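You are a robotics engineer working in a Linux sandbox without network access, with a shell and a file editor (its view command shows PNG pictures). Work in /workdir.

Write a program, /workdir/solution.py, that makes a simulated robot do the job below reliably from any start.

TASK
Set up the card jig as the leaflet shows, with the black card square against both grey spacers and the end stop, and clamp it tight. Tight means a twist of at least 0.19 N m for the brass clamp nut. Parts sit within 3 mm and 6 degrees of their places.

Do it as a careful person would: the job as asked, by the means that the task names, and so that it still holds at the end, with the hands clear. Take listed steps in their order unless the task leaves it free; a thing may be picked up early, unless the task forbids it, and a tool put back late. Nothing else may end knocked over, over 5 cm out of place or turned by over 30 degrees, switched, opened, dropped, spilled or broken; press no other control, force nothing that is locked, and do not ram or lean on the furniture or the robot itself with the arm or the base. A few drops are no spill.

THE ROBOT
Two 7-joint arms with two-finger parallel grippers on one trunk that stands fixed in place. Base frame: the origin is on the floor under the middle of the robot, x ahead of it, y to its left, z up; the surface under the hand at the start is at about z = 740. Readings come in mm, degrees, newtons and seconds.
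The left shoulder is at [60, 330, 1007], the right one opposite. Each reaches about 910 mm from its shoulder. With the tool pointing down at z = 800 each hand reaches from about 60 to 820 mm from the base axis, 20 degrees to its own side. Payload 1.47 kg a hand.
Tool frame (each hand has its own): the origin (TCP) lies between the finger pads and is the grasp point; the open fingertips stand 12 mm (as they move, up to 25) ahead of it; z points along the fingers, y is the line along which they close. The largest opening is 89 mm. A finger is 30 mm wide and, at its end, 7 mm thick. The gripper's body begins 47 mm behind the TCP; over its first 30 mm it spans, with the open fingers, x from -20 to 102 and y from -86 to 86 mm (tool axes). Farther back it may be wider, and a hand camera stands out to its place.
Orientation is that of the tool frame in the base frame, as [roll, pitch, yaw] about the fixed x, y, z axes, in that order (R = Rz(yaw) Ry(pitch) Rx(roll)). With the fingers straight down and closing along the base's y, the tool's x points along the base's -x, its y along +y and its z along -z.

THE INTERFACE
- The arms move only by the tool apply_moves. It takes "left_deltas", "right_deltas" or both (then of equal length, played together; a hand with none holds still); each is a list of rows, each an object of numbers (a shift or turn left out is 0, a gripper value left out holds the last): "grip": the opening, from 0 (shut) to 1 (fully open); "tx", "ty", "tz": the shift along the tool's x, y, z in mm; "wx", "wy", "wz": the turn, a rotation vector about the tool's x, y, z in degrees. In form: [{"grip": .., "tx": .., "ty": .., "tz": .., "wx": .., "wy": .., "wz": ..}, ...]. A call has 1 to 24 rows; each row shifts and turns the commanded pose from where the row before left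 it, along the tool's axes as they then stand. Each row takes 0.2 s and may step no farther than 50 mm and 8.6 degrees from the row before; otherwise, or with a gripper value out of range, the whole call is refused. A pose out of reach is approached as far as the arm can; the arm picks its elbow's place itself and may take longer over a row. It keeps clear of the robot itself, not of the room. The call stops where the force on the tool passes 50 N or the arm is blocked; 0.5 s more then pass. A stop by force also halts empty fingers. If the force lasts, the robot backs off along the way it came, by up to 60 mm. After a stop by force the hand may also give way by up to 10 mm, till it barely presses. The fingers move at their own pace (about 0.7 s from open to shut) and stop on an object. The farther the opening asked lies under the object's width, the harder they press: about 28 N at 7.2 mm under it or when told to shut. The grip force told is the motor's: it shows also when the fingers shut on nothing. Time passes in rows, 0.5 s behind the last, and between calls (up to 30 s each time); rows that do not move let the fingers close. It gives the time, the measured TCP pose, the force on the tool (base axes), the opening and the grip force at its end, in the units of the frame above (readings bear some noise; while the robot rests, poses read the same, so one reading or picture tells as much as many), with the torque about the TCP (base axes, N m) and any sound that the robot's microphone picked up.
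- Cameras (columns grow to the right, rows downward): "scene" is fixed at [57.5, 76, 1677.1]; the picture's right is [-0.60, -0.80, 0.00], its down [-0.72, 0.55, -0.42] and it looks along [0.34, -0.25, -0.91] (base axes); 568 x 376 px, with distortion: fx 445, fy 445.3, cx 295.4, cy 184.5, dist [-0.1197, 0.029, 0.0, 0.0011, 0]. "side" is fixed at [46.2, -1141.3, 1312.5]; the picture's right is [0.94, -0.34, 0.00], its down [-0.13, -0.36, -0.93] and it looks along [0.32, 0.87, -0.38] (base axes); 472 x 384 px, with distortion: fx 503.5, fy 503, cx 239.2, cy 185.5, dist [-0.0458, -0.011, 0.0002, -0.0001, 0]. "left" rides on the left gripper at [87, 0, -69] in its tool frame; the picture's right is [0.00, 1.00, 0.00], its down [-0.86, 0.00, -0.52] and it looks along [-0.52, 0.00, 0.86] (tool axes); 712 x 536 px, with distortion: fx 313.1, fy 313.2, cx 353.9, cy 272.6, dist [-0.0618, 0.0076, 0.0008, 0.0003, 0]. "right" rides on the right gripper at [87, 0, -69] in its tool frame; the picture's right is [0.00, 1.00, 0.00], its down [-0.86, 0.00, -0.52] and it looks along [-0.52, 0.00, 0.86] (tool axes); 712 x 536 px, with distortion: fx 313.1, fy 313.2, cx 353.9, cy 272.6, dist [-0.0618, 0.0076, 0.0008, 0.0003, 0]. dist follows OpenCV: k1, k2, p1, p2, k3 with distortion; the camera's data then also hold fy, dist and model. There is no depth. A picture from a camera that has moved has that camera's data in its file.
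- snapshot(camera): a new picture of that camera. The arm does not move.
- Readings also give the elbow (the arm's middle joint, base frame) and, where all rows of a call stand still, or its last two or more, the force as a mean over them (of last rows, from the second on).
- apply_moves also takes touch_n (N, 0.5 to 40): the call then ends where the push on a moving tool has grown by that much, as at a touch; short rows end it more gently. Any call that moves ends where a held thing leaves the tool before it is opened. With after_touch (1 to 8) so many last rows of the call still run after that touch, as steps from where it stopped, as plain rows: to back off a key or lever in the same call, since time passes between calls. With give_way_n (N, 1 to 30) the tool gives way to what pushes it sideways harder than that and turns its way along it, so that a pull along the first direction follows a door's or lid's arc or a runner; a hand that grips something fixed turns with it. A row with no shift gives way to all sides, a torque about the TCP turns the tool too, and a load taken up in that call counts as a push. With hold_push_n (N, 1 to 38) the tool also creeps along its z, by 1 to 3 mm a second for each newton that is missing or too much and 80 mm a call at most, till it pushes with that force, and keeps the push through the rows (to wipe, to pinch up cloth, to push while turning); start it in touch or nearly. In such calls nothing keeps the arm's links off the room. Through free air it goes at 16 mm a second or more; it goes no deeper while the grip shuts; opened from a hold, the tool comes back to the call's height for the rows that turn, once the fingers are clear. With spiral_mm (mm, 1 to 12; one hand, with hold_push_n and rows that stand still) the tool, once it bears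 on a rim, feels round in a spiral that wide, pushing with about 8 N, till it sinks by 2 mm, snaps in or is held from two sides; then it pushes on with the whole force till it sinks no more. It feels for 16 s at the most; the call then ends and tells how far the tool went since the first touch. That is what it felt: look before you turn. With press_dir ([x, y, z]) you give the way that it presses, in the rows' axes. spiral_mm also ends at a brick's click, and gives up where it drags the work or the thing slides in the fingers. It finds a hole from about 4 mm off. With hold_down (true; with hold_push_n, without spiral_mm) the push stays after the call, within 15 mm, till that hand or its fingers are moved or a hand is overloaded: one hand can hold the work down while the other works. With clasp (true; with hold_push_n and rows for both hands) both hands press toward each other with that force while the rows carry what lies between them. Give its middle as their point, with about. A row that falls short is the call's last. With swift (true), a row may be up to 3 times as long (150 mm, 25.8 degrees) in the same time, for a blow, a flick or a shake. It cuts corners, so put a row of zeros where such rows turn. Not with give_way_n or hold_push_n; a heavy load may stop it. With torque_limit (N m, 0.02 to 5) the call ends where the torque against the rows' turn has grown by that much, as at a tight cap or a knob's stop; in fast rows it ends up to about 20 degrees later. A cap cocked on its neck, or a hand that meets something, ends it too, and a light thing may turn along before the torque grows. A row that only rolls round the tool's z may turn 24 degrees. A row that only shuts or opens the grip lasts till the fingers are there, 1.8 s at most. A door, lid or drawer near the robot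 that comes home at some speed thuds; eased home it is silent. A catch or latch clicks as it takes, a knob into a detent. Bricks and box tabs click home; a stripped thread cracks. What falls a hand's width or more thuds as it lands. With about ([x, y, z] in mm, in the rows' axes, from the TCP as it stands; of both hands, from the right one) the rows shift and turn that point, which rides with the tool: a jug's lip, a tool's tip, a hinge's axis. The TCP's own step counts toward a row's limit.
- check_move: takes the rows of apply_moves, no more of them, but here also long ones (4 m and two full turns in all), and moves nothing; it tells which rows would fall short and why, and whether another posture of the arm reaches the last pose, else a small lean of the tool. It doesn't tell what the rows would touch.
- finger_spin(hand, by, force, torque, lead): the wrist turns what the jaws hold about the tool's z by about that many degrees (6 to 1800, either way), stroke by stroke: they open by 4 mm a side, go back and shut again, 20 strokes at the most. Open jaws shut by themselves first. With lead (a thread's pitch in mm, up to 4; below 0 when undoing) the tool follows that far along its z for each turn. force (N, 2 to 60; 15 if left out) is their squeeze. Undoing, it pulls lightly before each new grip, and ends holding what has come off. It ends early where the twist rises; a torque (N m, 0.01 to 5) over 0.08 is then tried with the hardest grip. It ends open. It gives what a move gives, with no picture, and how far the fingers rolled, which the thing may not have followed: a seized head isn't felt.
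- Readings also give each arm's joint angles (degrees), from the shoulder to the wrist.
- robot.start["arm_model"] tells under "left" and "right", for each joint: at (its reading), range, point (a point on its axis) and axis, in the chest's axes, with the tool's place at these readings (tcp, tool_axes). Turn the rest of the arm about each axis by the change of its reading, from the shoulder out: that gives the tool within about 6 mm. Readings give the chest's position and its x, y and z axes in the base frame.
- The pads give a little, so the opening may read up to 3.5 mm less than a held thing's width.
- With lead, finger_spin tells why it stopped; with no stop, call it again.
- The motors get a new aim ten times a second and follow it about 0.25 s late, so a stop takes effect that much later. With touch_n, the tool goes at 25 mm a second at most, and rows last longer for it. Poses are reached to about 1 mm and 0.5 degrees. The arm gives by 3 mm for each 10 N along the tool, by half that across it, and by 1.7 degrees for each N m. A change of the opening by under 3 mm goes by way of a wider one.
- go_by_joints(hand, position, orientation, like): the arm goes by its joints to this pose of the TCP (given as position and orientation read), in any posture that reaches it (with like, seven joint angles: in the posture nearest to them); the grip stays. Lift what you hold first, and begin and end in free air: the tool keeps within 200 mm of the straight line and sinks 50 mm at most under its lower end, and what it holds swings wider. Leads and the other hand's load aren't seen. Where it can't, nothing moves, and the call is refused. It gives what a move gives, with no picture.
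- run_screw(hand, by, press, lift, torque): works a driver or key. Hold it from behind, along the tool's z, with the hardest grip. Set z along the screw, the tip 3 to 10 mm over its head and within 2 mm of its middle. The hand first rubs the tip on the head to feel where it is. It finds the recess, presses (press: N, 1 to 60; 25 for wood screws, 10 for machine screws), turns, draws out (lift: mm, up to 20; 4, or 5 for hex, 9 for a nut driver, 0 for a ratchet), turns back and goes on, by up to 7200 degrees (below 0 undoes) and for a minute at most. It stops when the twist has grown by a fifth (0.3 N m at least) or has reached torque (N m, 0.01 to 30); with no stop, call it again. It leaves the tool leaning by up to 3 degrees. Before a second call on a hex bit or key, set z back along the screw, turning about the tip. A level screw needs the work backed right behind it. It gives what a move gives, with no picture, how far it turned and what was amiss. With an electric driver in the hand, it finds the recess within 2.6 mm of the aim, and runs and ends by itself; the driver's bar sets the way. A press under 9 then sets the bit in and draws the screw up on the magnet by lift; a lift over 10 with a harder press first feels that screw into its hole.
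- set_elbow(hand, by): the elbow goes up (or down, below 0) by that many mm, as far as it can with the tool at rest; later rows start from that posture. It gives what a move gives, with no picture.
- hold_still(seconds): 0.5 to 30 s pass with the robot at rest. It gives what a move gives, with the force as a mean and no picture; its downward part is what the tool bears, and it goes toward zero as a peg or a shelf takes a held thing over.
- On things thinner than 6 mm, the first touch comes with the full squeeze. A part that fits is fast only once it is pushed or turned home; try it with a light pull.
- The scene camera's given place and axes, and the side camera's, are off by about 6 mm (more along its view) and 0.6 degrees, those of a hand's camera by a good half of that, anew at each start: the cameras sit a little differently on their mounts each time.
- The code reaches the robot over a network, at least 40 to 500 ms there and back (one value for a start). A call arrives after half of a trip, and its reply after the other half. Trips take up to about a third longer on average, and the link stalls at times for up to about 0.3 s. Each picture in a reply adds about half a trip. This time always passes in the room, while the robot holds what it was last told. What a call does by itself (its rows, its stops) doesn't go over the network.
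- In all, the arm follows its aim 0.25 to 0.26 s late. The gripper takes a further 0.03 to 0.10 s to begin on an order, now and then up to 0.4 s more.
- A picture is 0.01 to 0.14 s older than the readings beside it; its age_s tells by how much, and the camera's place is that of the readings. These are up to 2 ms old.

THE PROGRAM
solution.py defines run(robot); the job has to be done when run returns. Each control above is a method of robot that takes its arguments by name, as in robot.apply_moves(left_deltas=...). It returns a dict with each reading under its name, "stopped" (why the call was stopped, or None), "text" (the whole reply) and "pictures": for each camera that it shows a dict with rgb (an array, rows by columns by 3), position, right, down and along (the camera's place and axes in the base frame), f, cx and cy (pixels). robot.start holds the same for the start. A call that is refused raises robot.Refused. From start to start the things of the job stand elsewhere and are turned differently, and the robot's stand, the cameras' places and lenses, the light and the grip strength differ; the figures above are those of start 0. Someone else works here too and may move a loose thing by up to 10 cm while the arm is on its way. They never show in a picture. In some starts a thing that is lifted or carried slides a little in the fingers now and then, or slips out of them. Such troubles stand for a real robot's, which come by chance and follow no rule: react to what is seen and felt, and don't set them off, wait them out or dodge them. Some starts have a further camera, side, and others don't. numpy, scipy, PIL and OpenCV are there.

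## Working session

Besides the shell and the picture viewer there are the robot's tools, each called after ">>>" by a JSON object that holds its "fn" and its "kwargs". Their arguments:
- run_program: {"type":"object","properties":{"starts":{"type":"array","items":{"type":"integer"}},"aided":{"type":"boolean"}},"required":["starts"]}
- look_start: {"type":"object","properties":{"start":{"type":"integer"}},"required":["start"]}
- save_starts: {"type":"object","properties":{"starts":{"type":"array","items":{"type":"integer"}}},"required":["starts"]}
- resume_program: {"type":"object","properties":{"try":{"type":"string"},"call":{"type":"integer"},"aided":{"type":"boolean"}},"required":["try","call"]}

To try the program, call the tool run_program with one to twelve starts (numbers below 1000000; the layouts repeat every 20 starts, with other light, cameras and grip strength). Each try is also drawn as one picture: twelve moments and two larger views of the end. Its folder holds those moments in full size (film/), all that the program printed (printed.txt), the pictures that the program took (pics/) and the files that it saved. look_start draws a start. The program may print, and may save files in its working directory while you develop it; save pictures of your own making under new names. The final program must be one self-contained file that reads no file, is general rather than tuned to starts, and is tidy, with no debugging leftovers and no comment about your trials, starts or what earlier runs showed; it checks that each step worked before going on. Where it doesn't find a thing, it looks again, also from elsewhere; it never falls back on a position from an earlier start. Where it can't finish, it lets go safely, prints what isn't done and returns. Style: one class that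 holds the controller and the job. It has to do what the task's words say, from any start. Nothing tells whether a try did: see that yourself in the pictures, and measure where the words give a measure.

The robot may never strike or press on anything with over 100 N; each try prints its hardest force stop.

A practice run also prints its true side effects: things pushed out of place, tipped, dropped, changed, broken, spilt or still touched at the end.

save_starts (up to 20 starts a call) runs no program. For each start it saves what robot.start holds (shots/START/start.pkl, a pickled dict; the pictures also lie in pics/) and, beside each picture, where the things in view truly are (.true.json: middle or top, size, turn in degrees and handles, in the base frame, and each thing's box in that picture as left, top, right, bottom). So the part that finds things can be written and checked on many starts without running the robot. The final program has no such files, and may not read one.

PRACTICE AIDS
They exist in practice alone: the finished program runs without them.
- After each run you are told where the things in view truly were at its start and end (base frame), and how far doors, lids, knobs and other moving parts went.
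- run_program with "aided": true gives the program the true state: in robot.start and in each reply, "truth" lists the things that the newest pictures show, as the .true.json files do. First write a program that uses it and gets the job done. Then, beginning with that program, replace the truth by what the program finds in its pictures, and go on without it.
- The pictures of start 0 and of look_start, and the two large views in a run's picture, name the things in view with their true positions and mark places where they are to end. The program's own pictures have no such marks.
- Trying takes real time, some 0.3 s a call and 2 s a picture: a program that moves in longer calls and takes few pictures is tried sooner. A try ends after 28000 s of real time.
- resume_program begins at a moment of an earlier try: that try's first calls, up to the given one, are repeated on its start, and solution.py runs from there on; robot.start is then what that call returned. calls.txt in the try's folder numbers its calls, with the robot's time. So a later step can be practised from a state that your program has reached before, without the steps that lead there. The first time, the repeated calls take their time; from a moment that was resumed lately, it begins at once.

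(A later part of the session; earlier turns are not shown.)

```bash
cd /workdir; cat src/a_geometry.py src/b_vision.py
```

```text
"""Set up the card jig: riser, two spacers, end stop, card, toe clamp and brass nut.

Lengths are in mm and angles in degrees. Poses are 4 x 4 matrices. Unless said otherwise they are
in the bench frame: the origin is the middle of the plate's top as it is first seen, x runs toward
the end stop, y toward the spacers and z up. Each arm measures that frame, and its camera's mount,
for itself.
"""
from contextlib import suppress
from functools import cache
from itertools import product
from types import SimpleNamespace

import cv2
import numpy as np
from numpy.linalg import inv as inverse, norm
from scipy.ndimage import gaussian_filter
from scipy.optimize import least_squares, minimize
from scipy.spatial.transform import Rotation


# ---------------------------------------------------------------------------------- poses

def pose(at=(0, 0, 0), yaw=0.0, pitch=0.0, roll=0.0):
    matrix = np.eye(4)
    if yaw or pitch or roll:
        matrix[:3, :3] = Rotation.from_euler('xyz', [roll, pitch, yaw], degrees=True).as_matrix()
    matrix[:3, 3] = at
    return matrix


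def nudge(step):
    """The pose that shifts by step[:3] and turns by the rotation vector step[3:]."""
    matrix = np.eye(4)
    matrix[:3, :3] = cv2.Rodrigues(np.radians(np.asarray(step[3:6], float)))[0]
    matrix[:3, 3] = step[:3]
    return matrix


def step_of(matrix):
    """The inverse of nudge."""
    return np.r_[matrix[:3, 3], Rotation.from_matrix(matrix[:3, :3]).as_rotvec(degrees=True)]


def apply(matrix, points):
    return np.asarray(points, float) @ matrix[:3, :3].T + matrix[:3, 3]


def raised(matrix, height):
    return pose((0, 0, height)) @ matrix


def downward(at, yaw=0.0, lean=0.0):
    """A tool pose with the fingers down. At yaw 0 the camera is on the robot's side, and a
    positive lean lifts the camera."""
    return pose(at, yaw) @ pose(pitch=180 + lean)


def heading(tool):
    """The yaw of a tool pose, as downward takes it."""
    return np.degrees(np.arctan2(-tool[0, 1], tool[1, 1]))


def tilt(matrix):
    """The angle between a pose's z axis and the vertical."""
    return np.degrees(np.arccos(min(1.0, abs(matrix[2, 2]))))


def wrap(angle):
    return (angle + 180.0) % 360.0 - 180.0


def turned(matrix, turn):
    """The pose turned about its own origin, by a turn given in the outer frame."""
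    return pose(matrix[:3, 3]) @ turn @ pose(-matrix[:3, 3]) @ matrix


def apart(one, other):
    """How far two poses differ, a degree counting as a millimetre."""
    return norm(step_of(inverse(one) @ other))


def between(start, goal, pace, turn=None):
    """Poses on the straight way to the goal, pace mm or 8 degrees apart at most. turn is the way
    round about the vertical, if not the shortest."""
    if turn is None:
        turn = wrap(heading(goal) - heading(start))
    shift = goal[:3, 3] - start[:3, 3]
    swing = step_of(inverse(start) @ pose(yaw=-turn) @ goal) * (0, 0, 0, 1, 1, 1)
    count = int(max(norm(shift) / pace, (abs(turn) + norm(swing)) / 8.0)) + 1
    return [pose(share * shift) @ turned(start @ nudge(share * swing), pose(yaw=share * turn))
            for share in np.arange(1, count + 1) / count]


# ---------------------------------------------------------------------------------- shapes

def block(low, high, is_round=False):
    """A solid between two corners: a box, or an upright cylinder."""
    low, high = np.array(low, float), np.array(high, float)
    return pose((low + high) / 2), (high - low) / 2, is_round


def placed(matrix, solids):
    return [(matrix @ frame, half, is_round) for frame, half, is_round in solids]


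def clearance(points, solids):
    """The distance from each point to the nearest solid; negative inside one."""
    frames, halves, is_round = (np.array(column) for column in zip(*solids))
    local = frames[:, :3, :3].transpose(0, 2, 1) @ (points.T - frames[:, :3, 3:])
    out = np.abs(local) - halves[:, :, None]
    out[is_round, 0] = np.hypot(local[is_round, 0], local[is_round, 1]) - halves[is_round, :1]
    out[is_round, 1] = -np.inf
    return (np.sqrt((np.maximum(out, 0) ** 2).sum(1)) + np.minimum(out.max(1), 0)).min(0)


def floor_under(points, solids):
    """The height of the highest of the level solids over or under each point."""
    height = np.full(len(points), -np.inf)
    for frame, half, _ in solids:
        over = (np.abs((points[:, :2] - frame[:2, 3]) @ frame[:2, :2]) < half[:2]).all(1)
        height[over] = np.maximum(height[over], frame[2, 3] + half[2])
    return height


def hidden(points, eye, solids):
    """Which points one of the solids hides from the eye."""
    behind = np.zeros(len(points), bool)
    for frame, half, is_round in solids:
        start = (eye - frame[:3, 3]) @ frame[:3, :3]
        way = (points - eye) @ frame[:3, :3] + 1e-9
        first, second = (-half - start) / way, (half - start) / way
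        enter, leave = np.minimum(first, second).max(1), np.maximum(first, second).min(1)
        if is_round:
            pace = (way[:, :2] ** 2).sum(1)
            nearest = -way[:, :2] @ start[:2] / pace
            chord = np.sqrt(np.maximum(nearest ** 2 + (half[0] ** 2 - start[:2] @ start[:2]) / pace, 0))
            enter, leave = np.maximum(enter, nearest - chord), np.minimum(leave, nearest + chord)
        behind |= (enter < leave) & (enter < 1) & (leave > 0)
    return behind


def edge(start, end, one, other, graze=0.17, margin=1.5):
    """Samples of an edge, as rows of: point, direction, the normals of its two faces, and graze.
    The edge shows where the sight line meets one of the faces at more than that sine; with no
    graze it shows only as part of the outline."""
    start, end = np.array(start, float), np.array(end, float)
    length = norm(end - start)
    if length < 2 * margin + 1:
        spots = [0.5]
    else:
        spots = np.linspace(margin, length - margin, max(2, int(length / 2.5))) / length
    return [np.r_[start + s * (end - start), (end - start) / length, one, other, graze] for s in spots]


def circle(radius, sides, x=0.0, y=0.0):
    angles = np.arange(sides) * 2 * np.pi / sides
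    return np.c_[x + radius * np.cos(angles), y + radius * np.sin(angles)]


def rectangle(length, width):
    return np.array([(-1, -1), (1, -1), (1, 1), (-1, 1)]) * (length / 2, width / 2)


def prism(outline, bottom, top, graze=0.17, margin=1.5):
    """The edges of an upright prism over an anticlockwise outline."""
    outline = np.array(outline, float)
    sides = np.roll(outline, -1, axis=0) - outline
    normals = np.c_[sides[:, 1], -sides[:, 0], 0 * sides[:, 0]] / norm(sides, axis=1)[:, None]
    rows = []
    for i, (corner, side) in enumerate(zip(outline, sides)):
        for z, up in ((top, 1), (bottom, -1)):
            rows += edge((*corner, z), (*(corner + side), z), (0, 0, up), normals[i], graze, margin)
        rows += edge((*corner, bottom), (*corner, top), normals[i - 1], normals[i], graze * (len(outline) < 12))
    return np.array(rows)


def bores(places, radius, bottom, top):
    """The edges at both ends of upright holes along the x axis."""
    rows = []
    for x, (z, up) in product(places, ((top, 1), (bottom, -1))):
        ring = circle(radius, 16, x)
        for start, end in zip(ring, np.roll(ring, -1, axis=0)):
            rows += edge((*start, z), (*end, z), (0, 0, up), (0, 0, up), 0.45)
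    return np.array(rows).reshape(-1, 13)


def on_side(edges):
    """The edges of a prism, turned so that its outline stands in the x-z plane."""
    turn = pose(roll=90)[:3, :3]
    return np.c_[(edges[:, :12].reshape(-1, 3) @ turn.T).reshape(-1, 12), edges[:, 12]]


class Part(SimpleNamespace):
    __eq__, __hash__ = object.__eq__, object.__hash__


def make_part(name, size, colour, edges, holes, bore, depths, rests, is_round=False, solids=None, play=5.0):
    """A loose part. Its frame is in its middle, with x along it and z along its holes. depths says
    how far below its top the fingertips may hold it, the best first. rests lists the ways it can
    lie on a level surface, the right way up first, each as the height of its middle, its pitch and
    its roll. Its body is what the pads take hold of; they open by play to let it go."""
    half = np.array(size, float) / 2
    whole = block(-half, half, is_round)
    frame, extent, _ = body = solids[0] if solids and not is_round else whole
    underside = frame[2, 3] - extent[2]
    return Part(
        name=name, size=2 * half, colour=colour, holes=holes, depths=depths, is_round=is_round, play=play,
        rests=[pose((0, 0, z), 0, pitch, roll) for z, pitch, roll in rests], symmetric=solids is None,
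        solids=solids or [whole], body=body, underside=underside,
        edges=np.vstack([edges, bores(holes, bore, underside, half[2])]))


RISER = make_part('riser block', (72, 48, 12), 'blue', prism(rectangle(71.8, 47.8), -5.4, 6),
                  holes=(-20, 20), bore=3.45, depths=(8, 6), rests=[(6, 0, 0), (24, 0, 90)])
SPACER = make_part('grey spacer', (29, 29, 16), 'grey', prism(circle(14.45, 36), -6.8, 7.6),
                   holes=(0,), bore=4.05, depths=(10, 7), rests=[(8, 0, 0), (14.5, 0, 90)], is_round=True)
STOP = make_part('end stop', (48, 18, 20), 'white', prism(rectangle(47.8, 17.8), -9.5, 10),
                 holes=(-14, 14), bore=3.45, depths=(10, 6.3), rests=[(10, 0, 0), (9, 0, 90), (24, 90, 0)])
CARD = make_part('black card', (85.8, 54, 0.8), 'black', prism(rectangle(85.6, 53.9), -0.4, 0.4, 0, 4),
                 holes=(), bore=0, depths=(3.5, 2.5, 5.5), rests=[(0.4, 0, 0)], play=3.4)
CLAMP = make_part('toe clamp', (68.6, 22, 21), 'yellow',
                  on_side(prism([(-34.3, 2.5), (26.3, 2.5), (26.3, -10.5), (34.3, -10.5), (34.3, 10.5),
                                 (-34.3, 10.5)], -10.9, 10.9)),
                  holes=(-3.4, 20.6), bore=3.45, depths=(10, 8, 6),
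                  rests=[(5, -12, 0), (11, 0, 90), (11, 0, -90), (10.5, 0, 180)],
                  solids=[block((-34.3, -11, 2.5), (34.3, 11, 10.5)), block((26.3, -11, -10.5), (34.3, 11, 10.5))])
NUT = make_part('brass nut', (24, 24, 14), 'brass',
                np.vstack([prism(circle(12.1, 36), -1.6, 7), prism(circle(7.1, 18), -7, -1.9)]),
                holes=(0,), bore=3.2, depths=(9, 7), rests=[(7, 0, 0), (12, 0, 90), (7, 0, 180)], is_round=True,
                solids=[block((-12, -12, -1.8), (12, 12, 7), True), block((-7, -7, -7), (7, 7, -1.8), True)])


# ---------------------------------------------------------------------------------- the jig

PLATE_SIZE = (135.0, 165.0)
BOARD_TOP, TABLE_TOP = -12.0, -20.0
PLATE_HEIGHT = 760.0        # about how high the plate's top is above the floor
PINS = ((17.5, 7.5, 8), (-22.5, 7.5, 8), (25.5, 49.3, 12), (-30.5, 49.3, 12), (49.7, 21.5, 14),
        (49.7, -6.5, 14), (-2.5, -42.5, 34), (-2.5, -66.5, 23))     # x, y, height
PIN_SOLIDS = [block((x - 3, y - 3, 0), (x + 3, y + 3, height), True) for x, y, height in PINS]
PLATE = block((-67.5, -82.5, -60), (67.5, 82.5, 0))
BOARD = block((-107.5, -199, -60), (92.5, 191, BOARD_TOP))
SURFACES = [BOARD,
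            block((-122, -210, -60), (600, 900, TABLE_TOP)),        # the table
            block((-107.5, 206, -60), (92.5, 646, BOARD_TOP))]      # the neighbouring board
POSTS = [block((39, -131, -60), (56, -121, 1)), block((39, -165, -60), (56, -155, 1)),     # for the clamp
         block((6, 129, -60), (15, 161, 0)), block((66, 129, -60), (75, 161, 0))]          # for the card
CARD_REST = block((26, 129, -60), (55, 161, 0))                     # a card whose middle is here lies on both posts
NEIGHBOURS = [block((20, 224, -60), (44, 248, 21), True),           # the other kit's two fittings,
              block((20, 284, -60), (44, 308, 33), True),
              block((-35, 343, -60), (65, 540, -4)),                # its stand,
              block((-33, 445, -60), (53, 531, 67), True),
              block((-92, 215, -60), (-58, 640, 11)),               # its row of parts
              block((215, 340, -60), (600, 900, 110))]              # and the engraver
FIXTURES = SURFACES + POSTS + NEIGHBOURS
UNSEEN = block((-122, -210, -60), (600, 900, 10))                   # where loose parts may lie
CROWDED = [block((-45, -85, -60), (65, 70, 38)),                    # the jig's pins, and the other kit's parts
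           block((-107.5, 215, -60), (92.5, 646, 36))]


def make_step(part, at, yaw, pin_top, home=2.5):
    """A step of the leaflet, with the part's seat on the plate. rise is how far above its seat the
    part meets the top of its pins, and home how far above its seat it may be let go."""
    return SimpleNamespace(part=part, seat=pose(at, yaw), rise=pin_top - at[2] - part.underside, home=home)


STEPS = [make_step(RISER, (-2.5, 7.5, 6), 0, 8),
         make_step(SPACER, (25.5, 49.3, 8), 0, 12),
         make_step(SPACER, (-30.5, 49.3, 8), 0, 12),
         make_step(STOP, (49.7, 7.5, 10), 90, 14),
         make_step(CARD, (-2.0, 8.0, 12.4), 0, 20),
         make_step(CLAMP, (-2.5, -45.9, 10.5), -90, 34),
         make_step(NUT, (-2.5, -42.5, 28), 0, 34, home=9)]
CARD_STEP = 4


def card_gaps(card, seated):
    """The gaps from the card to each spacer and to the end stop."""
    gaps = []
    for part, matrix in seated:
        x, y, _ = np.abs(apply(inverse(card), matrix[:3, 3]))
        if part is SPACER:
            gaps.append(y - (CARD.size[1] + SPACER.size[1]) / 2)
        elif part is STOP:
            gaps.append(x - (CARD.size[0] + STOP.size[1]) / 2)
    return gaps


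# ---------------------------------------------------------------------------------- the robot

SIDE = {'left': 1, 'right': -1}
FULL_OPENING = 89.0
RIGHTING_TURN = 80.0        # as far as the hand can tip a part; it drops the rest of the way by itself
CAMERA_MOUNT = pose((86.8, 0, -69.6), 90, 0, -31.15)


def fingertip(opening):
    """How far the fingertips stand ahead of the tool's origin; they swing forward as they shut."""
    return -30.0 + np.sqrt(55.0 ** 2 - (opening / 2 - 8.9) ** 2)


def hand_solids(opening):
    """The fingers and the gripper's body as the hand camera sees them, in the tool frame."""
    half, tip = opening / 2, fingertip(opening)
    solids = [block((-40, -90, -80), (22, 90, -43))]
    for inner, outer, end in ((half - 1, half + 11, tip + 1.5), (half - 1, half + 45, tip - 36)):
        solids += [block((-17, inner, -60), (17, outer, end)), block((-17, -outer, -60), (17, -inner, end))]
    return solids


@cache
def hand_points(narrow, wide):
    """Points on the fingers, as they move between two openings, and on the hand above them."""
    points = []
    for opening in (narrow, wide):
        half, tip = opening / 2, fingertip(opening)
        points += product(np.linspace(-15, 15, 7), (half + 1, half + 4.5, half + 8.3), tip - np.array([0, 7, 14, 25]))
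        points += product(np.linspace(-8, 8, 5), (half + 13.5,), tip - np.array([9, 17, 25]))   # the rib on its back
        points += product((-15, 0, 15), (half + 15,), (tip - 40,))
        points += product((-20, 20), (half + 42,), (-47, -77))
< truncated lines 321-339 >


def pinches(card):
    """The ways to pinch up a card that lies flat on a surface. Level fingertips would ride over its
    edges, so they lean and take it with their lower corners."""
    for turn, lean, aside in product((0, 180), (-15, 15), (0, -8, 8)) if tilt(card) < 2.5 else ():
        corner = (-15 * np.sign(lean), 0, fingertip(CARD.size[1]))
        tool = pose(yaw=turn) @ downward((aside, 0, 0), 0, lean) @ inverse(pose(corner))
        yield SimpleNamespace(held=inverse(tool), across=CARD.size[1], cost=30 + 0.5 * abs(aside), pinch=True)


def holds(part, matrix, purpose):
    """The ways to hold a part as it lies. Each has its pose in the tool frame, its width between the
    pads, and what speaks against that hold. For 'seating' the pads stay near the part's middle; for
    'moving' its very end will do. For 'righting' the fingers close along the axis that the part has
    to turn about, and lean far enough to one side to allow that turn."""
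    body, half, _ = part.body
    stand = np.eye(4)
    stand[:3, :3] = np.round(nearest_rest(part, matrix)[:3, :3])
    length, width, height = 2 * np.abs(stand[:3, :3]) @ half
    depths, turns = part.depths, range(0, 360, 15 if part.is_round else 90)
    if stand[2, 2] < 1:
        depths, turns = min(height / 2 + 5, height - 3, 19) - np.array([0, 2.5]), range(0, 360, 90)
    leans = (0, -8, 8, -16, 16)
    if purpose == 'righting':
        turns, leans = (90, 270) if stand[0, 0] else (0, 180), (-12, -16, RIGHTING_TURN - 12, RIGHTING_TURN - 16)
    for turn, (rank, depth), lean in product(turns, enumerate(depths), leans):
        across, along = (width, length) if turn % 180 == 0 else (length, width)
        reach = 12 if part.is_round else along / 2 + 3
        if purpose != 'moving' and part is not CARD:
            reach = 10.5
        for aside in np.linspace(-reach, reach, 2 * int(reach / 4.5) + 3):
            shift, leaning = pose((aside, 0, 0)), downward((0, 0, 0), 0, lean)
            tool = pose(yaw=turn) @ (leaning @ shift if purpose == 'righting' else shift @ leaning)
            tool = tool @ pose((0, 0, depth - height / 2 - fingertip(across)))
            cost = (4 * rank + (0.1 if purpose == 'righting' else 0.7) * abs(lean) + 0.5 * abs(aside)
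                    + 0.15 * (across - min(across, along)) + 2 * max(0, across - 78))
            yield SimpleNamespace(held=inverse(tool) @ stand @ inverse(body), across=across, cost=cost, pinch=False)
    if part is CARD:
        yield from pinches(matrix)


def squeezed(part, held):
    """A part's pose in the tool frame, once the pads have centred it and turned it flat between them."""
    if not part.is_round or abs(held[1, 2]) > 0.7:
        axis = held[:3, np.abs(held[1, :3]).argmax()]
        swing = np.cross(axis * np.sign(axis[1]), (0, 1, 0))
    else:
        swing = np.cross(held[:3, 2], held[:3, 2] * (1, 0, 1))
    held = turned(held, nudge(np.r_[0, 0, 0, np.degrees(swing)]))
    return pose((0, -(held @ part.body[0])[1, 3], 0)) @ held


def tippings(part, lie):
    """The poses, just touching a surface, from which a part that lay on its side falls the right way."""
    turn = step_of(lie) * (0, 0, 0, 1, 1, 1)
    for sense in (-1, 1) if part.symmetric or lie[2, 2] < -0.5 else (-1,):
        tipped = nudge(turn * (1 + sense * RIGHTING_TURN / norm(turn)))
        yield raised(tipped, -apply(tipped, part.edges[:, :3])[:, 2].min())

# ---------------------------------------------------------------------------------- pictures

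FAINT_EDGE = 0.35


def make_view(picture, camera, blind=()):
    """A picture with its camera's pose. blind lists the solids that stand in the camera's way."""
    image = cv2.GaussianBlur(picture['rgb'].astype(np.float32), (0, 0), 0.6)
    return SimpleNamespace(
        image=image, camera=camera, blind=list(blind), dist=np.array(picture['dist'], float),
        focal=np.array([picture['f'], picture['fy']]), centre=np.array([picture['cx'], picture['cy']]))


def reframed(view, matrix):
    """The same view in another frame, into which the matrix leads."""
    return SimpleNamespace(**{**vars(view), 'camera': matrix @ view.camera, 'blind': placed(matrix, view.blind)})


def behind(view, solids):
    """The same view with more solids in the camera's way."""
    return SimpleNamespace(**{**vars(view), 'blind': view.blind + list(solids)})


def project(view, points):
    local = (points - view.camera[:3, 3]) @ view.camera[:3, :3]
    x, y = np.moveaxis(local[..., :2] / np.maximum(local[..., 2:], 1e-3), -1, 0)
    k1, k2, p1, p2, k3 = view.dist
    r2 = np.minimum(x * x + y * y, 3.0)
    radial = 1 + r2 * (k1 + r2 * (k2 + r2 * k3))
    bent = np.stack([x * radial + 2 * p1 * x * y + p2 * (r2 + 2 * x * x),
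                     y * radial + 2 * p2 * x * y + p1 * (r2 + 2 * y * y)], -1)
    return bent * view.focal + view.centre


def sample(view, pixels):
    pixels = np.clip(pixels, -10, 5000).astype(np.float32)
    return cv2.remap(view.image, pixels[..., 0], pixels[..., 1], cv2.INTER_CUBIC, borderMode=cv2.BORDER_REPLICATE)


def colours_at(view, points):
    return sample(view, project(view, points)[None])[0]


def in_sight(view, points):
    flat = points.reshape(-1, 3)
    pixels = project(view, flat)
    inside = ((pixels > 4) & (pixels < np.array(view.image.shape[1::-1]) - 5)).all(1)
    return (inside & ~hidden(flat, view.camera[:3, 3], view.blind)).reshape(points.shape[:-1])


def find_edges(view, points, directions, reach):
    """Search the picture across model edges, up to reach pixels to each side. Gives the pixels of
    the edges found, their normals and their contrast, which is 1 or more for a clear edge."""
    pixels = project(view, points)
    along = project(view, points + 0.1 * directions) - pixels
    along /= norm(along, axis=1, keepdims=True) + 1e-9
    normals = along[:, ::-1] * (-1, 1)
    offsets = np.arange(-reach - 1, reach + 1.01, 0.5)
    lines = pixels[:, None] + offsets[:, None] * normals[:, None]
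    profile = sum(sample(view, lines + shift * along[:, None]) for shift in (-1, 0, 1)) / 3
    change = profile[:, 2:] - profile[:, :-2]
    contrast = norm(2 * change - change.mean(-1, keepdims=True), axis=-1)
    before, middle, after = contrast[:, :-2], contrast[:, 1:-1], contrast[:, 2:]
    peaks = np.sqrt(middle) * ((middle > before) & (middle >= after)) * np.exp(-0.5 * (offsets[2:-2] / reach) ** 2)
    best = np.arange(len(pixels)), peaks.argmax(1)
    curve = np.minimum(before[best] - 2 * middle[best] + after[best], -1e-6)
    offset = offsets[2:-2][best[1]] + 0.25 * np.clip((before[best] - after[best]) / curve, -1, 1)
    clear = 7 + 0.08 * profile[:, 2:-2][best].mean(-1)
    return pixels + offset[:, None] * normals, normals, middle[best] * (peaks[best] > 0) / clear


def showing(part, matrix, view):
    """The rows of the part's edges that the view shows."""
    edges = part.edges
    eye = apply(inverse(matrix), view.camera[:3, 3])
    sight = eye - edges[:, :3]
    one, other = ((sight * edges[:, i:i + 3]).sum(1) / norm(sight, axis=1) for i in (6, 9))
    edges = edges[np.where(edges[:, 12] > 0, np.maximum(one, other) > edges[:, 12], one * other < 0)]
    if not part.symmetric:
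        cores = [(frame, half - 0.3, is_round) for frame, half, is_round in part.solids]
        edges = edges[~hidden(edges[:, :3], eye, cores)]
    return edges[in_sight(view, apply(matrix, edges[:, :3]))]


def evidence(part, matrix, view):
    """For each edge sample that the view should show: how well the picture bears it out, from 0
    to 1, and the direction in which it faces in the picture."""
    edges = showing(part, matrix, view)
    if not len(edges):
        return np.zeros(0), np.zeros(0)
    points = apply(matrix, edges[:, :3])
    pixels, normals, contrast = find_edges(view, points, edges[:, 3:6] @ matrix[:3, :3].T, 1.5)
    near = np.abs(((project(view, points) - pixels) * normals).sum(1)) < 0.9
    outward = normals * np.sign(((pixels - project(view, matrix[:3, 3])) * normals).sum(1))[:, None]
    return near * np.minimum(contrast, 1) ** 2, np.arctan2(outward[:, 1], outward[:, 0])


def fit_part(part, guess, views, spread, reaches=(6, 4, 2.5, 1.5), axes=None):
    """Fit the part's edges to the views. spread says how far the pose may be expected to lie from
    the guess, as shifts along and turns about the given axes (those of the views' frame if none).
    Gives the pose and its support: the share of the part's edges that the pictures bear out."""
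    pivot = pose(guess[:3, 3])
    if axes is not None:
        pivot[:3, :3] = axes[:3, :3]
    rest = inverse(pivot) @ guess
    step, prior = np.zeros(6), 1 / np.array(spread, float) ** 2
    for reach in reaches:
        matrix = pivot @ nudge(step) @ rest
        matches = []
        for view in views:
            edges = showing(part, matrix, view)
            if len(edges):
                pixels, normals, contrast = find_edges(
                    view, apply(matrix, edges[:, :3]), edges[:, 3:6] @ matrix[:3, :3].T, reach)
                good = contrast > FAINT_EDGE
                matches.append((view, edges[good, :3], pixels[good], normals[good]))
        if sum(len(match[1]) for match in matches) < 15:
            return guess, 0.0

        def misses(trial):
            moved = pivot @ nudge(trial) @ rest
            return np.concatenate([((project(view, apply(moved, points)) - pixels) * normals).sum(1)
                                   for view, points, pixels, normals in matches])

        for _ in range(4):
            miss = misses(step)
            slope = np.stack([(misses(step + 0.01 * unit) - miss) / 0.01 for unit in np.eye(6)], 1)
            weight = 1 / (1 + (miss / max(0.4, reach / 4)) ** 2)
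            step -= np.linalg.solve((slope.T * weight) @ slope + np.diag(prior),
                                    (slope.T * weight) @ miss + prior * step)
    matrix = pivot @ nudge(step) @ rest
    borne_out = np.concatenate([evidence(part, matrix, view)[0] for view in views])
    return matrix, borne_out.sum() / max(len(borne_out), 20)


def fit_resting(part, guess, views, floors):
    """Fit a loose part: as lying squarely on one of the floors, unless the views show that it leans."""
    free, support = fit_part(part, guess, views, (4, 4, 3, 3, 3, 4))
    rest = nearest_rest(part, free)
    yaw = step_of(free @ inverse(rest))[5]
    floor = floor_under(free[None, :3, 3], floors + [CARD_REST] * (part is CARD))[0]
    level = pose((*free[:2, 3], floor), yaw) @ rest
    level, level_support = fit_part(part, level, views, (4, 4, 0.2, 0.05, 0.05, 4))
    return (level, level_support) if level_support > support - 0.07 else (free, support)


def plate_outline(eye):
    """Points and directions along those sides of the plate whose top edge stands against the board."""
    corners = np.c_[rectangle(*PLATE_SIZE), np.full(4, -0.2)]
    rows = []
    for start, end in zip(corners, np.roll(corners, -1, axis=0)):
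        if np.cross(end - start, eye - start)[2] > -1000:
            rows += edge(start, end, (0, 0, 1), (0, 0, 1), margin=6)[::2]
    return np.array(rows)[:, :3], np.array(rows)[:, 3:6]


def woodiness(view, jig):
    """The view with an image that is zero on the grey plate, however it is lit, and high on wood."""
    spots = apply(jig, [(x, y, 0) for x in range(-55, 56, 5) for y in range(-70, 71, 5)])
    colours = colours_at(view, spots[in_sight(view, spots)])
    ratio = np.median(colours[:, 0] / np.maximum(colours[:, 2], 1))
    warm = view.image[..., 0] - ratio * view.image[..., 2]
    return SimpleNamespace(**{**vars(view), 'image': np.dstack([warm + 100] * 3)})


def fit_plate(views, jig, calibrating=False):
    """Fit the plate's pose to views of it and, when calibrating from several sides, the hand
    camera's place on its mount. Gives the correction to the mount, the plate's pose and the share
    of the plate's edges that the pictures bear out."""
    views = [woodiness(view, jig) for view in views]
    cameras = [view.camera for view in views]
    spread = np.array([4, 4, 6, 0.5, 0.5, 0.5, 30, 30, 2, 10, 0.5] if calibrating else
                      [0.01] * 6 + [3, 3, 0.3, 2, 0.1])
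    values = np.zeros(11)       # the mount's shift and turn, the plate's shift and yaw, the edges' bias

    def arrange(trial):
        for view, camera in zip(views, cameras):
            view.camera = camera @ nudge(trial[:6])
        return jig @ pose(trial[6:9], trial[9])

    for reach in (16, 10, 6, 3, 2):
        plate, matches, count = arrange(values), [], 0
        for view in views:
            points, directions = plate_outline(apply(inverse(plate), view.camera[:3, 3]))
            seen = in_sight(view, apply(plate, points))
            pixels, normals, contrast = find_edges(view, apply(plate, points), directions @ plate[:3, :3].T, reach)
            good = seen & (contrast > FAINT_EDGE)
            matches.append((view, points[good], pixels[good], normals[good]))
            count += seen.sum()

        def misses(trial):
            moved = arrange(trial)
            return np.concatenate([((project(view, apply(moved, points)) - pixels) * normals).sum(1) + trial[10]
                                   for view, points, pixels, normals in matches] + [trial / spread])

        values = least_squares(misses, values, loss='cauchy', f_scale=max(0.4, reach / 5)).x
    return nudge(values[:6]), arrange(values), np.sum(np.abs(misses(values)[:-11]) < 1) / max(count, 1)


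def leaflet_frame(foot, lean, yaw):
    """The leaflet's frame: x points out of its back, z up along it."""
    return pose((foot, 0, TABLE_TOP), yaw) @ pose(pitch=lean)


def find_leaflet(views):
    """Find the leaflet's plane as the one on which the other views show the same print as the
    first. Gives the solids that the hands have to keep out of."""
    grid = np.array([[(0, y, z) for y in range(-150, 151, 2)] for z in range(12, 100, 2)], float)

    def agreement(values):
        points = apply(leaflet_frame(*values), grid)
        seen = [in_sight(view, points) for view in views]
        prints = [cv2.GaussianBlur(sample(view, project(view, points)).mean(-1), (0, 0), 1) for view in views]
        shared = [(seen[0] & other_seen, other) for other_seen, other in zip(seen[1:], prints[1:])]
        likeness = [np.corrcoef(prints[0][both], other[both])[0, 1] for both, other in shared if both.sum() > 600]
        return np.nan_to_num(np.mean(likeness)) if likeness else 0.0

    start = max(((foot, 30.0, 0.0) for foot in range(110, 260, 4)), key=agreement)
    simplex = np.vstack([start, start + np.diag([4.0, 3.0, 2.0])])
    best = minimize(lambda values: (values - start) ** 2 @ (0, 0.001, 0.004) - agreement(values), start,
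                    method='Nelder-Mead', options={'initial_simplex': simplex, 'xatol': 0.2, 'fatol': 1e-3})
    frame = leaflet_frame(*best.x) if -best.fun > 0.6 else leaflet_frame(135, 30, 0)    # as near as it can stand
    return placed(frame, [block((-4, -215, -10), (200, 210, 320))])
```

```bash
cd /workdir; cat src/c_detect.py
```

```text
# ---------------------------------------------------------------------------------- finding things

def fixed_view(picture):
    """A view in the base frame, from the camera's place as the robot gives it."""
    camera = pose(picture['position'])
    camera[:3, :3] = np.array([picture['right'], picture['down'], picture['along']]).T
    return make_view(picture, camera)


def ground_grid(low, high, z, pitch):
    """Points on a level plane; rows go along y and columns along x."""
    x, y = np.meshgrid(np.arange(low[0], high[0], pitch), np.arange(low[1], high[1], pitch))
    return np.dstack([x, y, np.full_like(x, z)])


def spot_plate(view):
    """Look for the grey plate on the wooden board. Gives a score up to 1 and the plate's pose."""
    grid = ground_grid((150, -550), (900, 450), PLATE_HEIGHT, 3.0)
    image = sample(view, project(view, grid))
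    warmth = ((image[..., 0] - image[..., 2]) / (image.sum(-1) + 60)).astype(np.float32)
    seen = in_sight(view, grid).astype(np.float32)
    patch = ground_grid((-126, -126), (127, 127), 0, 3.0)
    best = 0.0, np.eye(4)
    for yaw in range(-40, 41, 4):
        out = (np.abs(apply(pose(yaw=-yaw), patch)[..., :2]) - np.array(PLATE_SIZE) / 2).max(-1)
        inner, rim = (out < -2).astype(np.float32), ((out > 2) & (out < 14)).astype(np.float32)
        means, spread, share = [], 0.0, 1.0
        for mask in (inner, rim):
            count = np.maximum(cv2.filter2D(seen, -1, mask, borderType=cv2.BORDER_CONSTANT), 1)
            mean, square = (cv2.filter2D(seen * warmth ** power, -1, mask, borderType=cv2.BORDER_CONSTANT) / count
                            for power in (1, 2))
            means.append(mean)
            spread = spread + np.maximum(square - mean ** 2, 0)
            share = np.minimum(share, count / mask.sum())
        step = np.maximum(means[1] - means[0], 0)
        score = step ** 2 / (step ** 2 + 2 * spread + 0.002) * (share > 0.85)
        top = np.unravel_index(score.argmax(), score.shape)
        if score[top] > best[0]:
            best = score[top], pose(grid[top], yaw)
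    return best


def find_white(view):
    """The colour that white takes in this camera, judged by the wood round the plate."""
    points = ground_grid((-100, -190), (85, 185), BOARD_TOP, 4.0).reshape(-1, 3)
    points = points[(floor_under(points, SURFACES + POSTS + [PLATE, CARD_REST]) == BOARD_TOP) & in_sight(view, points)]
    return np.median(colours_at(view, points), axis=0) / (0.94, 0.84, 0.68)


def warmth_of(colours):
    return (colours[..., 0] - colours[..., 2]) / (colours.mean(-1) + 0.15)


def has_colour(colours, name):
    """Which of the colours, given as shares of white, go by this name. Brass and the
    glossy card may shine white."""
    red, green, blue = np.moveaxis(colours, -1, 0)
    light = colours.mean(-1)
    warm, greenish = warmth_of(colours), (green - (red + blue) / 2) / (light + 0.15)
    plain = (np.abs(warm + 0.02) < 0.15) & (np.abs(greenish) < 0.1)
    return {'blue': warm < -0.5,
            'yellow': (warm > 0.5) & (greenish > 0.2),
            'brass': ((warm > 0.05) & (greenish > -0.02) & (light > 0.15)) | (light > 0.95),
            'black': (colours.max(-1) < 0.3) | plain,
            'white': plain & (light > 0.6),
            'grey': plain & (light > 0.3)}[name]


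MAP_LEVEL, MAP_PITCH = -4.0, 1.5
SURE, DOUBTFUL = 0.7, 0.52      # bars for a part's likeness


def aim_of(view):
    """The middle of what a hand camera sees of the bench, past the fingers."""
    eye, sight = view.camera[:3, 3], view.camera[:3, :3] @ (0, -0.15, 1)
    return (eye + sight * (MAP_LEVEL - eye[2]) / sight[2])[:2]


def edge_field(tones):
    """The directions of an image's edges as doubled angles; their size goes up to 1 for a clear edge."""
    doubled = -(np.atleast_3d(cv2.Sobel(tones, -1, 1, 0) + 1j * cv2.Sobel(tones, -1, 0, 1)) ** 2).sum(-1)
    return doubled / (np.abs(doubled) + 0.1)


def make_map(view, white, reach):
    """The view as seen from straight above, within reach of the point that it looks at. It holds
    the colours, the places near dark spots, the edges, and the outlines of deep brass."""
    eye, middle = view.camera[:3, 3], aim_of(view)
    grid = ground_grid(middle - reach, middle + reach, MAP_LEVEL, MAP_PITCH)
    seen = in_sight(view, grid)
    colours = (sample(view, project(view, grid)) / white).astype(np.float32)
    light = colours.max(-1)
    dark = (light < 0.65 * cv2.morphologyEx(light, cv2.MORPH_CLOSE, np.ones((9, 9)))) | (light < 0.2) | ~seen
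    tones = np.sqrt(np.maximum(colours, 0) + 0.02)
    brass = cv2.morphologyEx(np.clip(warmth_of(colours), 0.5, 0.85), cv2.MORPH_CLOSE, np.ones((5, 5)))
    edges, outlines = (gaussian_filter(edge_field(image) * seen, 1)
                       for image in (2 * tones - tones.mean(-1, keepdims=True), brass))
    return SimpleNamespace(eye=eye, white=white, grid=grid, seen=seen, colours=colours, edges=edges,
                           outlines=outlines, dark=cv2.dilate(dark.astype(np.uint8), np.ones((3, 3))) > 0)


def map_cells(chart, places, points):
    """The map's rows and columns in which the points show, once shifted to each of the places."""
    x, y, z = ((places[:, i, None] - chart.eye[i]).astype(np.float32) + points[:, i].astype(np.float32)
               for i in range(3))
    scale = np.float32((MAP_LEVEL - chart.eye[2]) / MAP_PITCH) / z
    corner = ((chart.eye - chart.grid[0, 0]) / MAP_PITCH + 0.5).astype(np.float32)
    return (np.clip(y * scale + corner[1], 0, chart.seen.shape[0] - 1).astype(int),
            np.clip(x * scale + corner[0], 0, chart.seen.shape[1] - 1).astype(int))


def edge_match(chart, part, matrix, places):
    """How well the map follows the part's edges and holes, with its pose shifted to each place.
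    The worst of its four sides counts as much as all of them together."""
    scores = np.zeros(len(places))
    field = chart.outlines if part is NUT and tilt(matrix) > 35 else chart.edges    # its rim shines in stripes
    holes = np.array([(x, 0, part.size[2] / 2) for x in part.holes if matrix[2, 2] > 0.8]).reshape(-1, 3)
    likely = chart.dark[map_cells(chart, places, apply(matrix, holes))].all(1)
    places, edges = places[likely], part.edges[::3]
    points = apply(matrix, edges[:, :3])
    along, one, other = (edges[:, i:i + 3] @ matrix[:3, :3].T for i in (3, 6, 9))
    sight = chart.eye - places
    one, other = (sight @ normal.T > (points * normal).sum(1) for normal in (one, other))
    shown = (one != other) | (one & (edges[:, 12] > 0))
    slant = (sight[:, :2] @ (1, 1j) / sight[:, 2]).astype(np.complex64)
    along = (along[:, :2] @ (1, 1j)).astype(np.complex64) - slant[:, None] * along[:, 2].astype(np.float32)
    length = np.abs(along) + 1e-6
    agreement = (field[map_cells(chart, places, points)] * along.conj() ** 2).real / length
    level = (edges[:, :3] / part.size)[:, np.argsort(np.abs(matrix[2, :3]))[:2]]
    sides = np.eye(4, dtype=np.float32)[2 * np.abs(level).argmax(1) + (level.sum(1) > 0)]
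    matched, lengths = (agreement * shown) @ sides, (length * shown) @ sides + 1e-3
    scores[likely] = (matched.sum(1) / lengths.sum(1) + (matched / lengths).min(1)) / 2
    return scores


def likeness(part, matrix, view, white):
    """How much the view looks like the part at this pose, from 0 to 1. Its edges, its colour, its
    holes and each of its sides all have to be there; the sides the more so where no hole shows."""
    if in_sight(view, apply(matrix, part.edges[:, :3])).mean() < 0.75:
        return 0.0
    borne_out, facing = evidence(part, matrix, view)
    frame, half, _ = part.solids[0]
    body = apply(matrix @ frame, np.array(list(product((-0.6, -0.3, 0.3, 0.6), repeat=3))) * half)
    marks = [borne_out.mean(), has_colour(colours_at(view, body) / white, part.colour).mean() + 0.4]
    holes = part.holes if matrix[2, 2] > 0.8 else ()
    for x in holes:
        spots = apply(matrix, np.c_[np.vstack([(x, 0), circle(6.5, 8, x)]), np.full(9, part.size[2] / 2)])
        light = colours_at(view, spots).mean(-1)
        marks.append(1.4 - light[0] / max(np.median(light[1:]), 1))
    for angle in np.arange(8) * np.pi / 4:
        side = borne_out[np.cos(facing - angle) > 0.6]
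        marks.append((side.mean() if len(side) > 2 else 0.3) + (0.5 if holes else 0.2))
    return min(marks)


def shows_hub(nut, view, uneven=0.14):
    """Whether a nut that seems to stand upright is upside down: its top is then not one even face."""
    rings = [apply(nut, np.c_[circle(radius, 24), np.full(24, NUT.size[2] / 2)]) for radius in (5.5, 7, 8.5, 10)]
    light = np.array([colours_at(view, ring).mean(-1) for ring in rings])
    sight = view.camera[:3, 3] - nut[:3, 3]
    facing = nut[2, 2] > 0.5 and nut[:3, 2] @ sight > 0.5 * norm(sight)
    return facing and np.abs(np.diff(light, axis=0)).sum(0).mean() > uneven * light.mean()


def guesses(part, rest, chart, cells, floors, taken):
    """The likeliest poses of a part that lies in the given way and shows at one of the map's cells."""
    places = []
    for level in {frame[2, 3] + half[2] for frame, half, _ in floors}:
        middles = cells + (chart.eye - cells) * (level + rest[2, 3] - MAP_LEVEL) / (chart.eye[2] - MAP_LEVEL)
        middles = middles[floor_under(middles, floors) == level]
        places.append(middles[clearance(middles, taken) > 0] - rest[:3, 3])
    places = np.vstack(places)
    spin = 1 if part.is_round and tilt(rest) < 1 else 180 if part.symmetric and tilt(rest) % 90 < 1 else 360
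    yaws = range(0, spin, 10)
    scores = np.array([edge_match(chart, part, pose(yaw=yaw) @ rest, places) for yaw in yaws])
    best = scores.max(0)
    for rank in range(5):
        if best.max(initial=0) < 0.14:
            break
        top = best.argmax()
        for flip in range(0, spin if rank < 2 else 1, 180):
            yield pose(places[top], yaws[scores[:, top].argmax()] + flip) @ rest
        best[norm(places - places[top], axis=1) < 8] = 0


def spot(part, rests, chart, view, floors, taken, bar):
    """Find the parts of this kind that lie on the floors in one of the given ways, but not inside
    the taken solids. Gives the poses whose likeness is over the bar."""
    coloured = cv2.blur((has_colour(chart.colours, part.colour) & chart.seen).astype(np.float32),
                        (int(part.size[1] / MAP_PITCH) | 1,) * 2)
    busy = cv2.blur(np.abs(chart.edges), (int(1.2 * part.size[0] / MAP_PITCH) | 1,) * 2)
    cells = chart.grid[::2, ::2][((coloured > 0.35) & (busy > 0.08))[::2, ::2]]
    fits = []
    for i, rest in enumerate(rests):
        for guess in guesses(part, rest, chart, cells, floors + [CARD_REST] * (part is CARD), taken):
            if i < len(part.rests):
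                square, _ = fit_part(part, guess, [view], (4, 4, 2, 0.3, 0.3, 6))
                fits.append((likeness(part, square, view, chart.white) + 0.03, square))
            for rounds in range(3):
                guess, support = fit_part(part, guess, [view], (4, 4, 3, 6, 6, 6))
                if not 0.3 + 0.1 * rounds < support < 0.9:
                    break
            fits.append((likeness(part, guess, view, chart.white), guess))
    found = []
    for mark, matrix in sorted(fits, key=lambda fit: -fit[0]):
        if mark > bar and not inside(part, matrix, taken, 3) and not any(
                same_place(part, matrix, other) for other in found):
            found.append(matrix @ pose(roll=180) if part is NUT and shows_hub(matrix, view) else matrix)
    return found


@cache
def leanings(part, steep):
    """Ways in which the part may lean on something, with its lowest point on the floor."""
    rolls = (22, 45, 68) if part is CLAMP or steep else (22,) if part.is_round else (15,)
    rolls += tuple(-roll for roll in rolls if part is CLAMP)
    turns = [pose(roll=roll) for roll in rolls]
    if not part.is_round:
        turns += [pose(pitch=pitch) @ part.rests[0] for pitch in ((15, 32, 50) if steep else (15,))]
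    if steep and part in (STOP, CLAMP):
        turns += [pose(pitch=pitch) @ part.rests[1] for pitch in (22, 45)]
    return [raised(turn, -apply(turn, part.edges[:, :3])[:, 2].min()) for turn in turns]


def survey(parts, sought, view, white, reach, floors, taken, bar):
    """Find loose parts of these kinds in a view, as (part, pose). Pale parts that lean or lie on
    their side take long to find: of those, only the kind that is sought is looked for in that way."""
    chart = make_map(view, white, reach)
    found = []
    for part in sorted(parts, key=lambda part: -part.size[0]):
        rests = part.rests + leanings(part, part is sought) if part in (sought, RISER, CLAMP) else part.rests[:1]
        others = [solid for other, matrix in found for solid in placed(matrix, other.solids)]
        poses = spot(part, rests, chart, behind(view, others), floors, taken + others, bar if part is sought else SURE)
        found += [(part, matrix) for matrix in poses]
    return found
```

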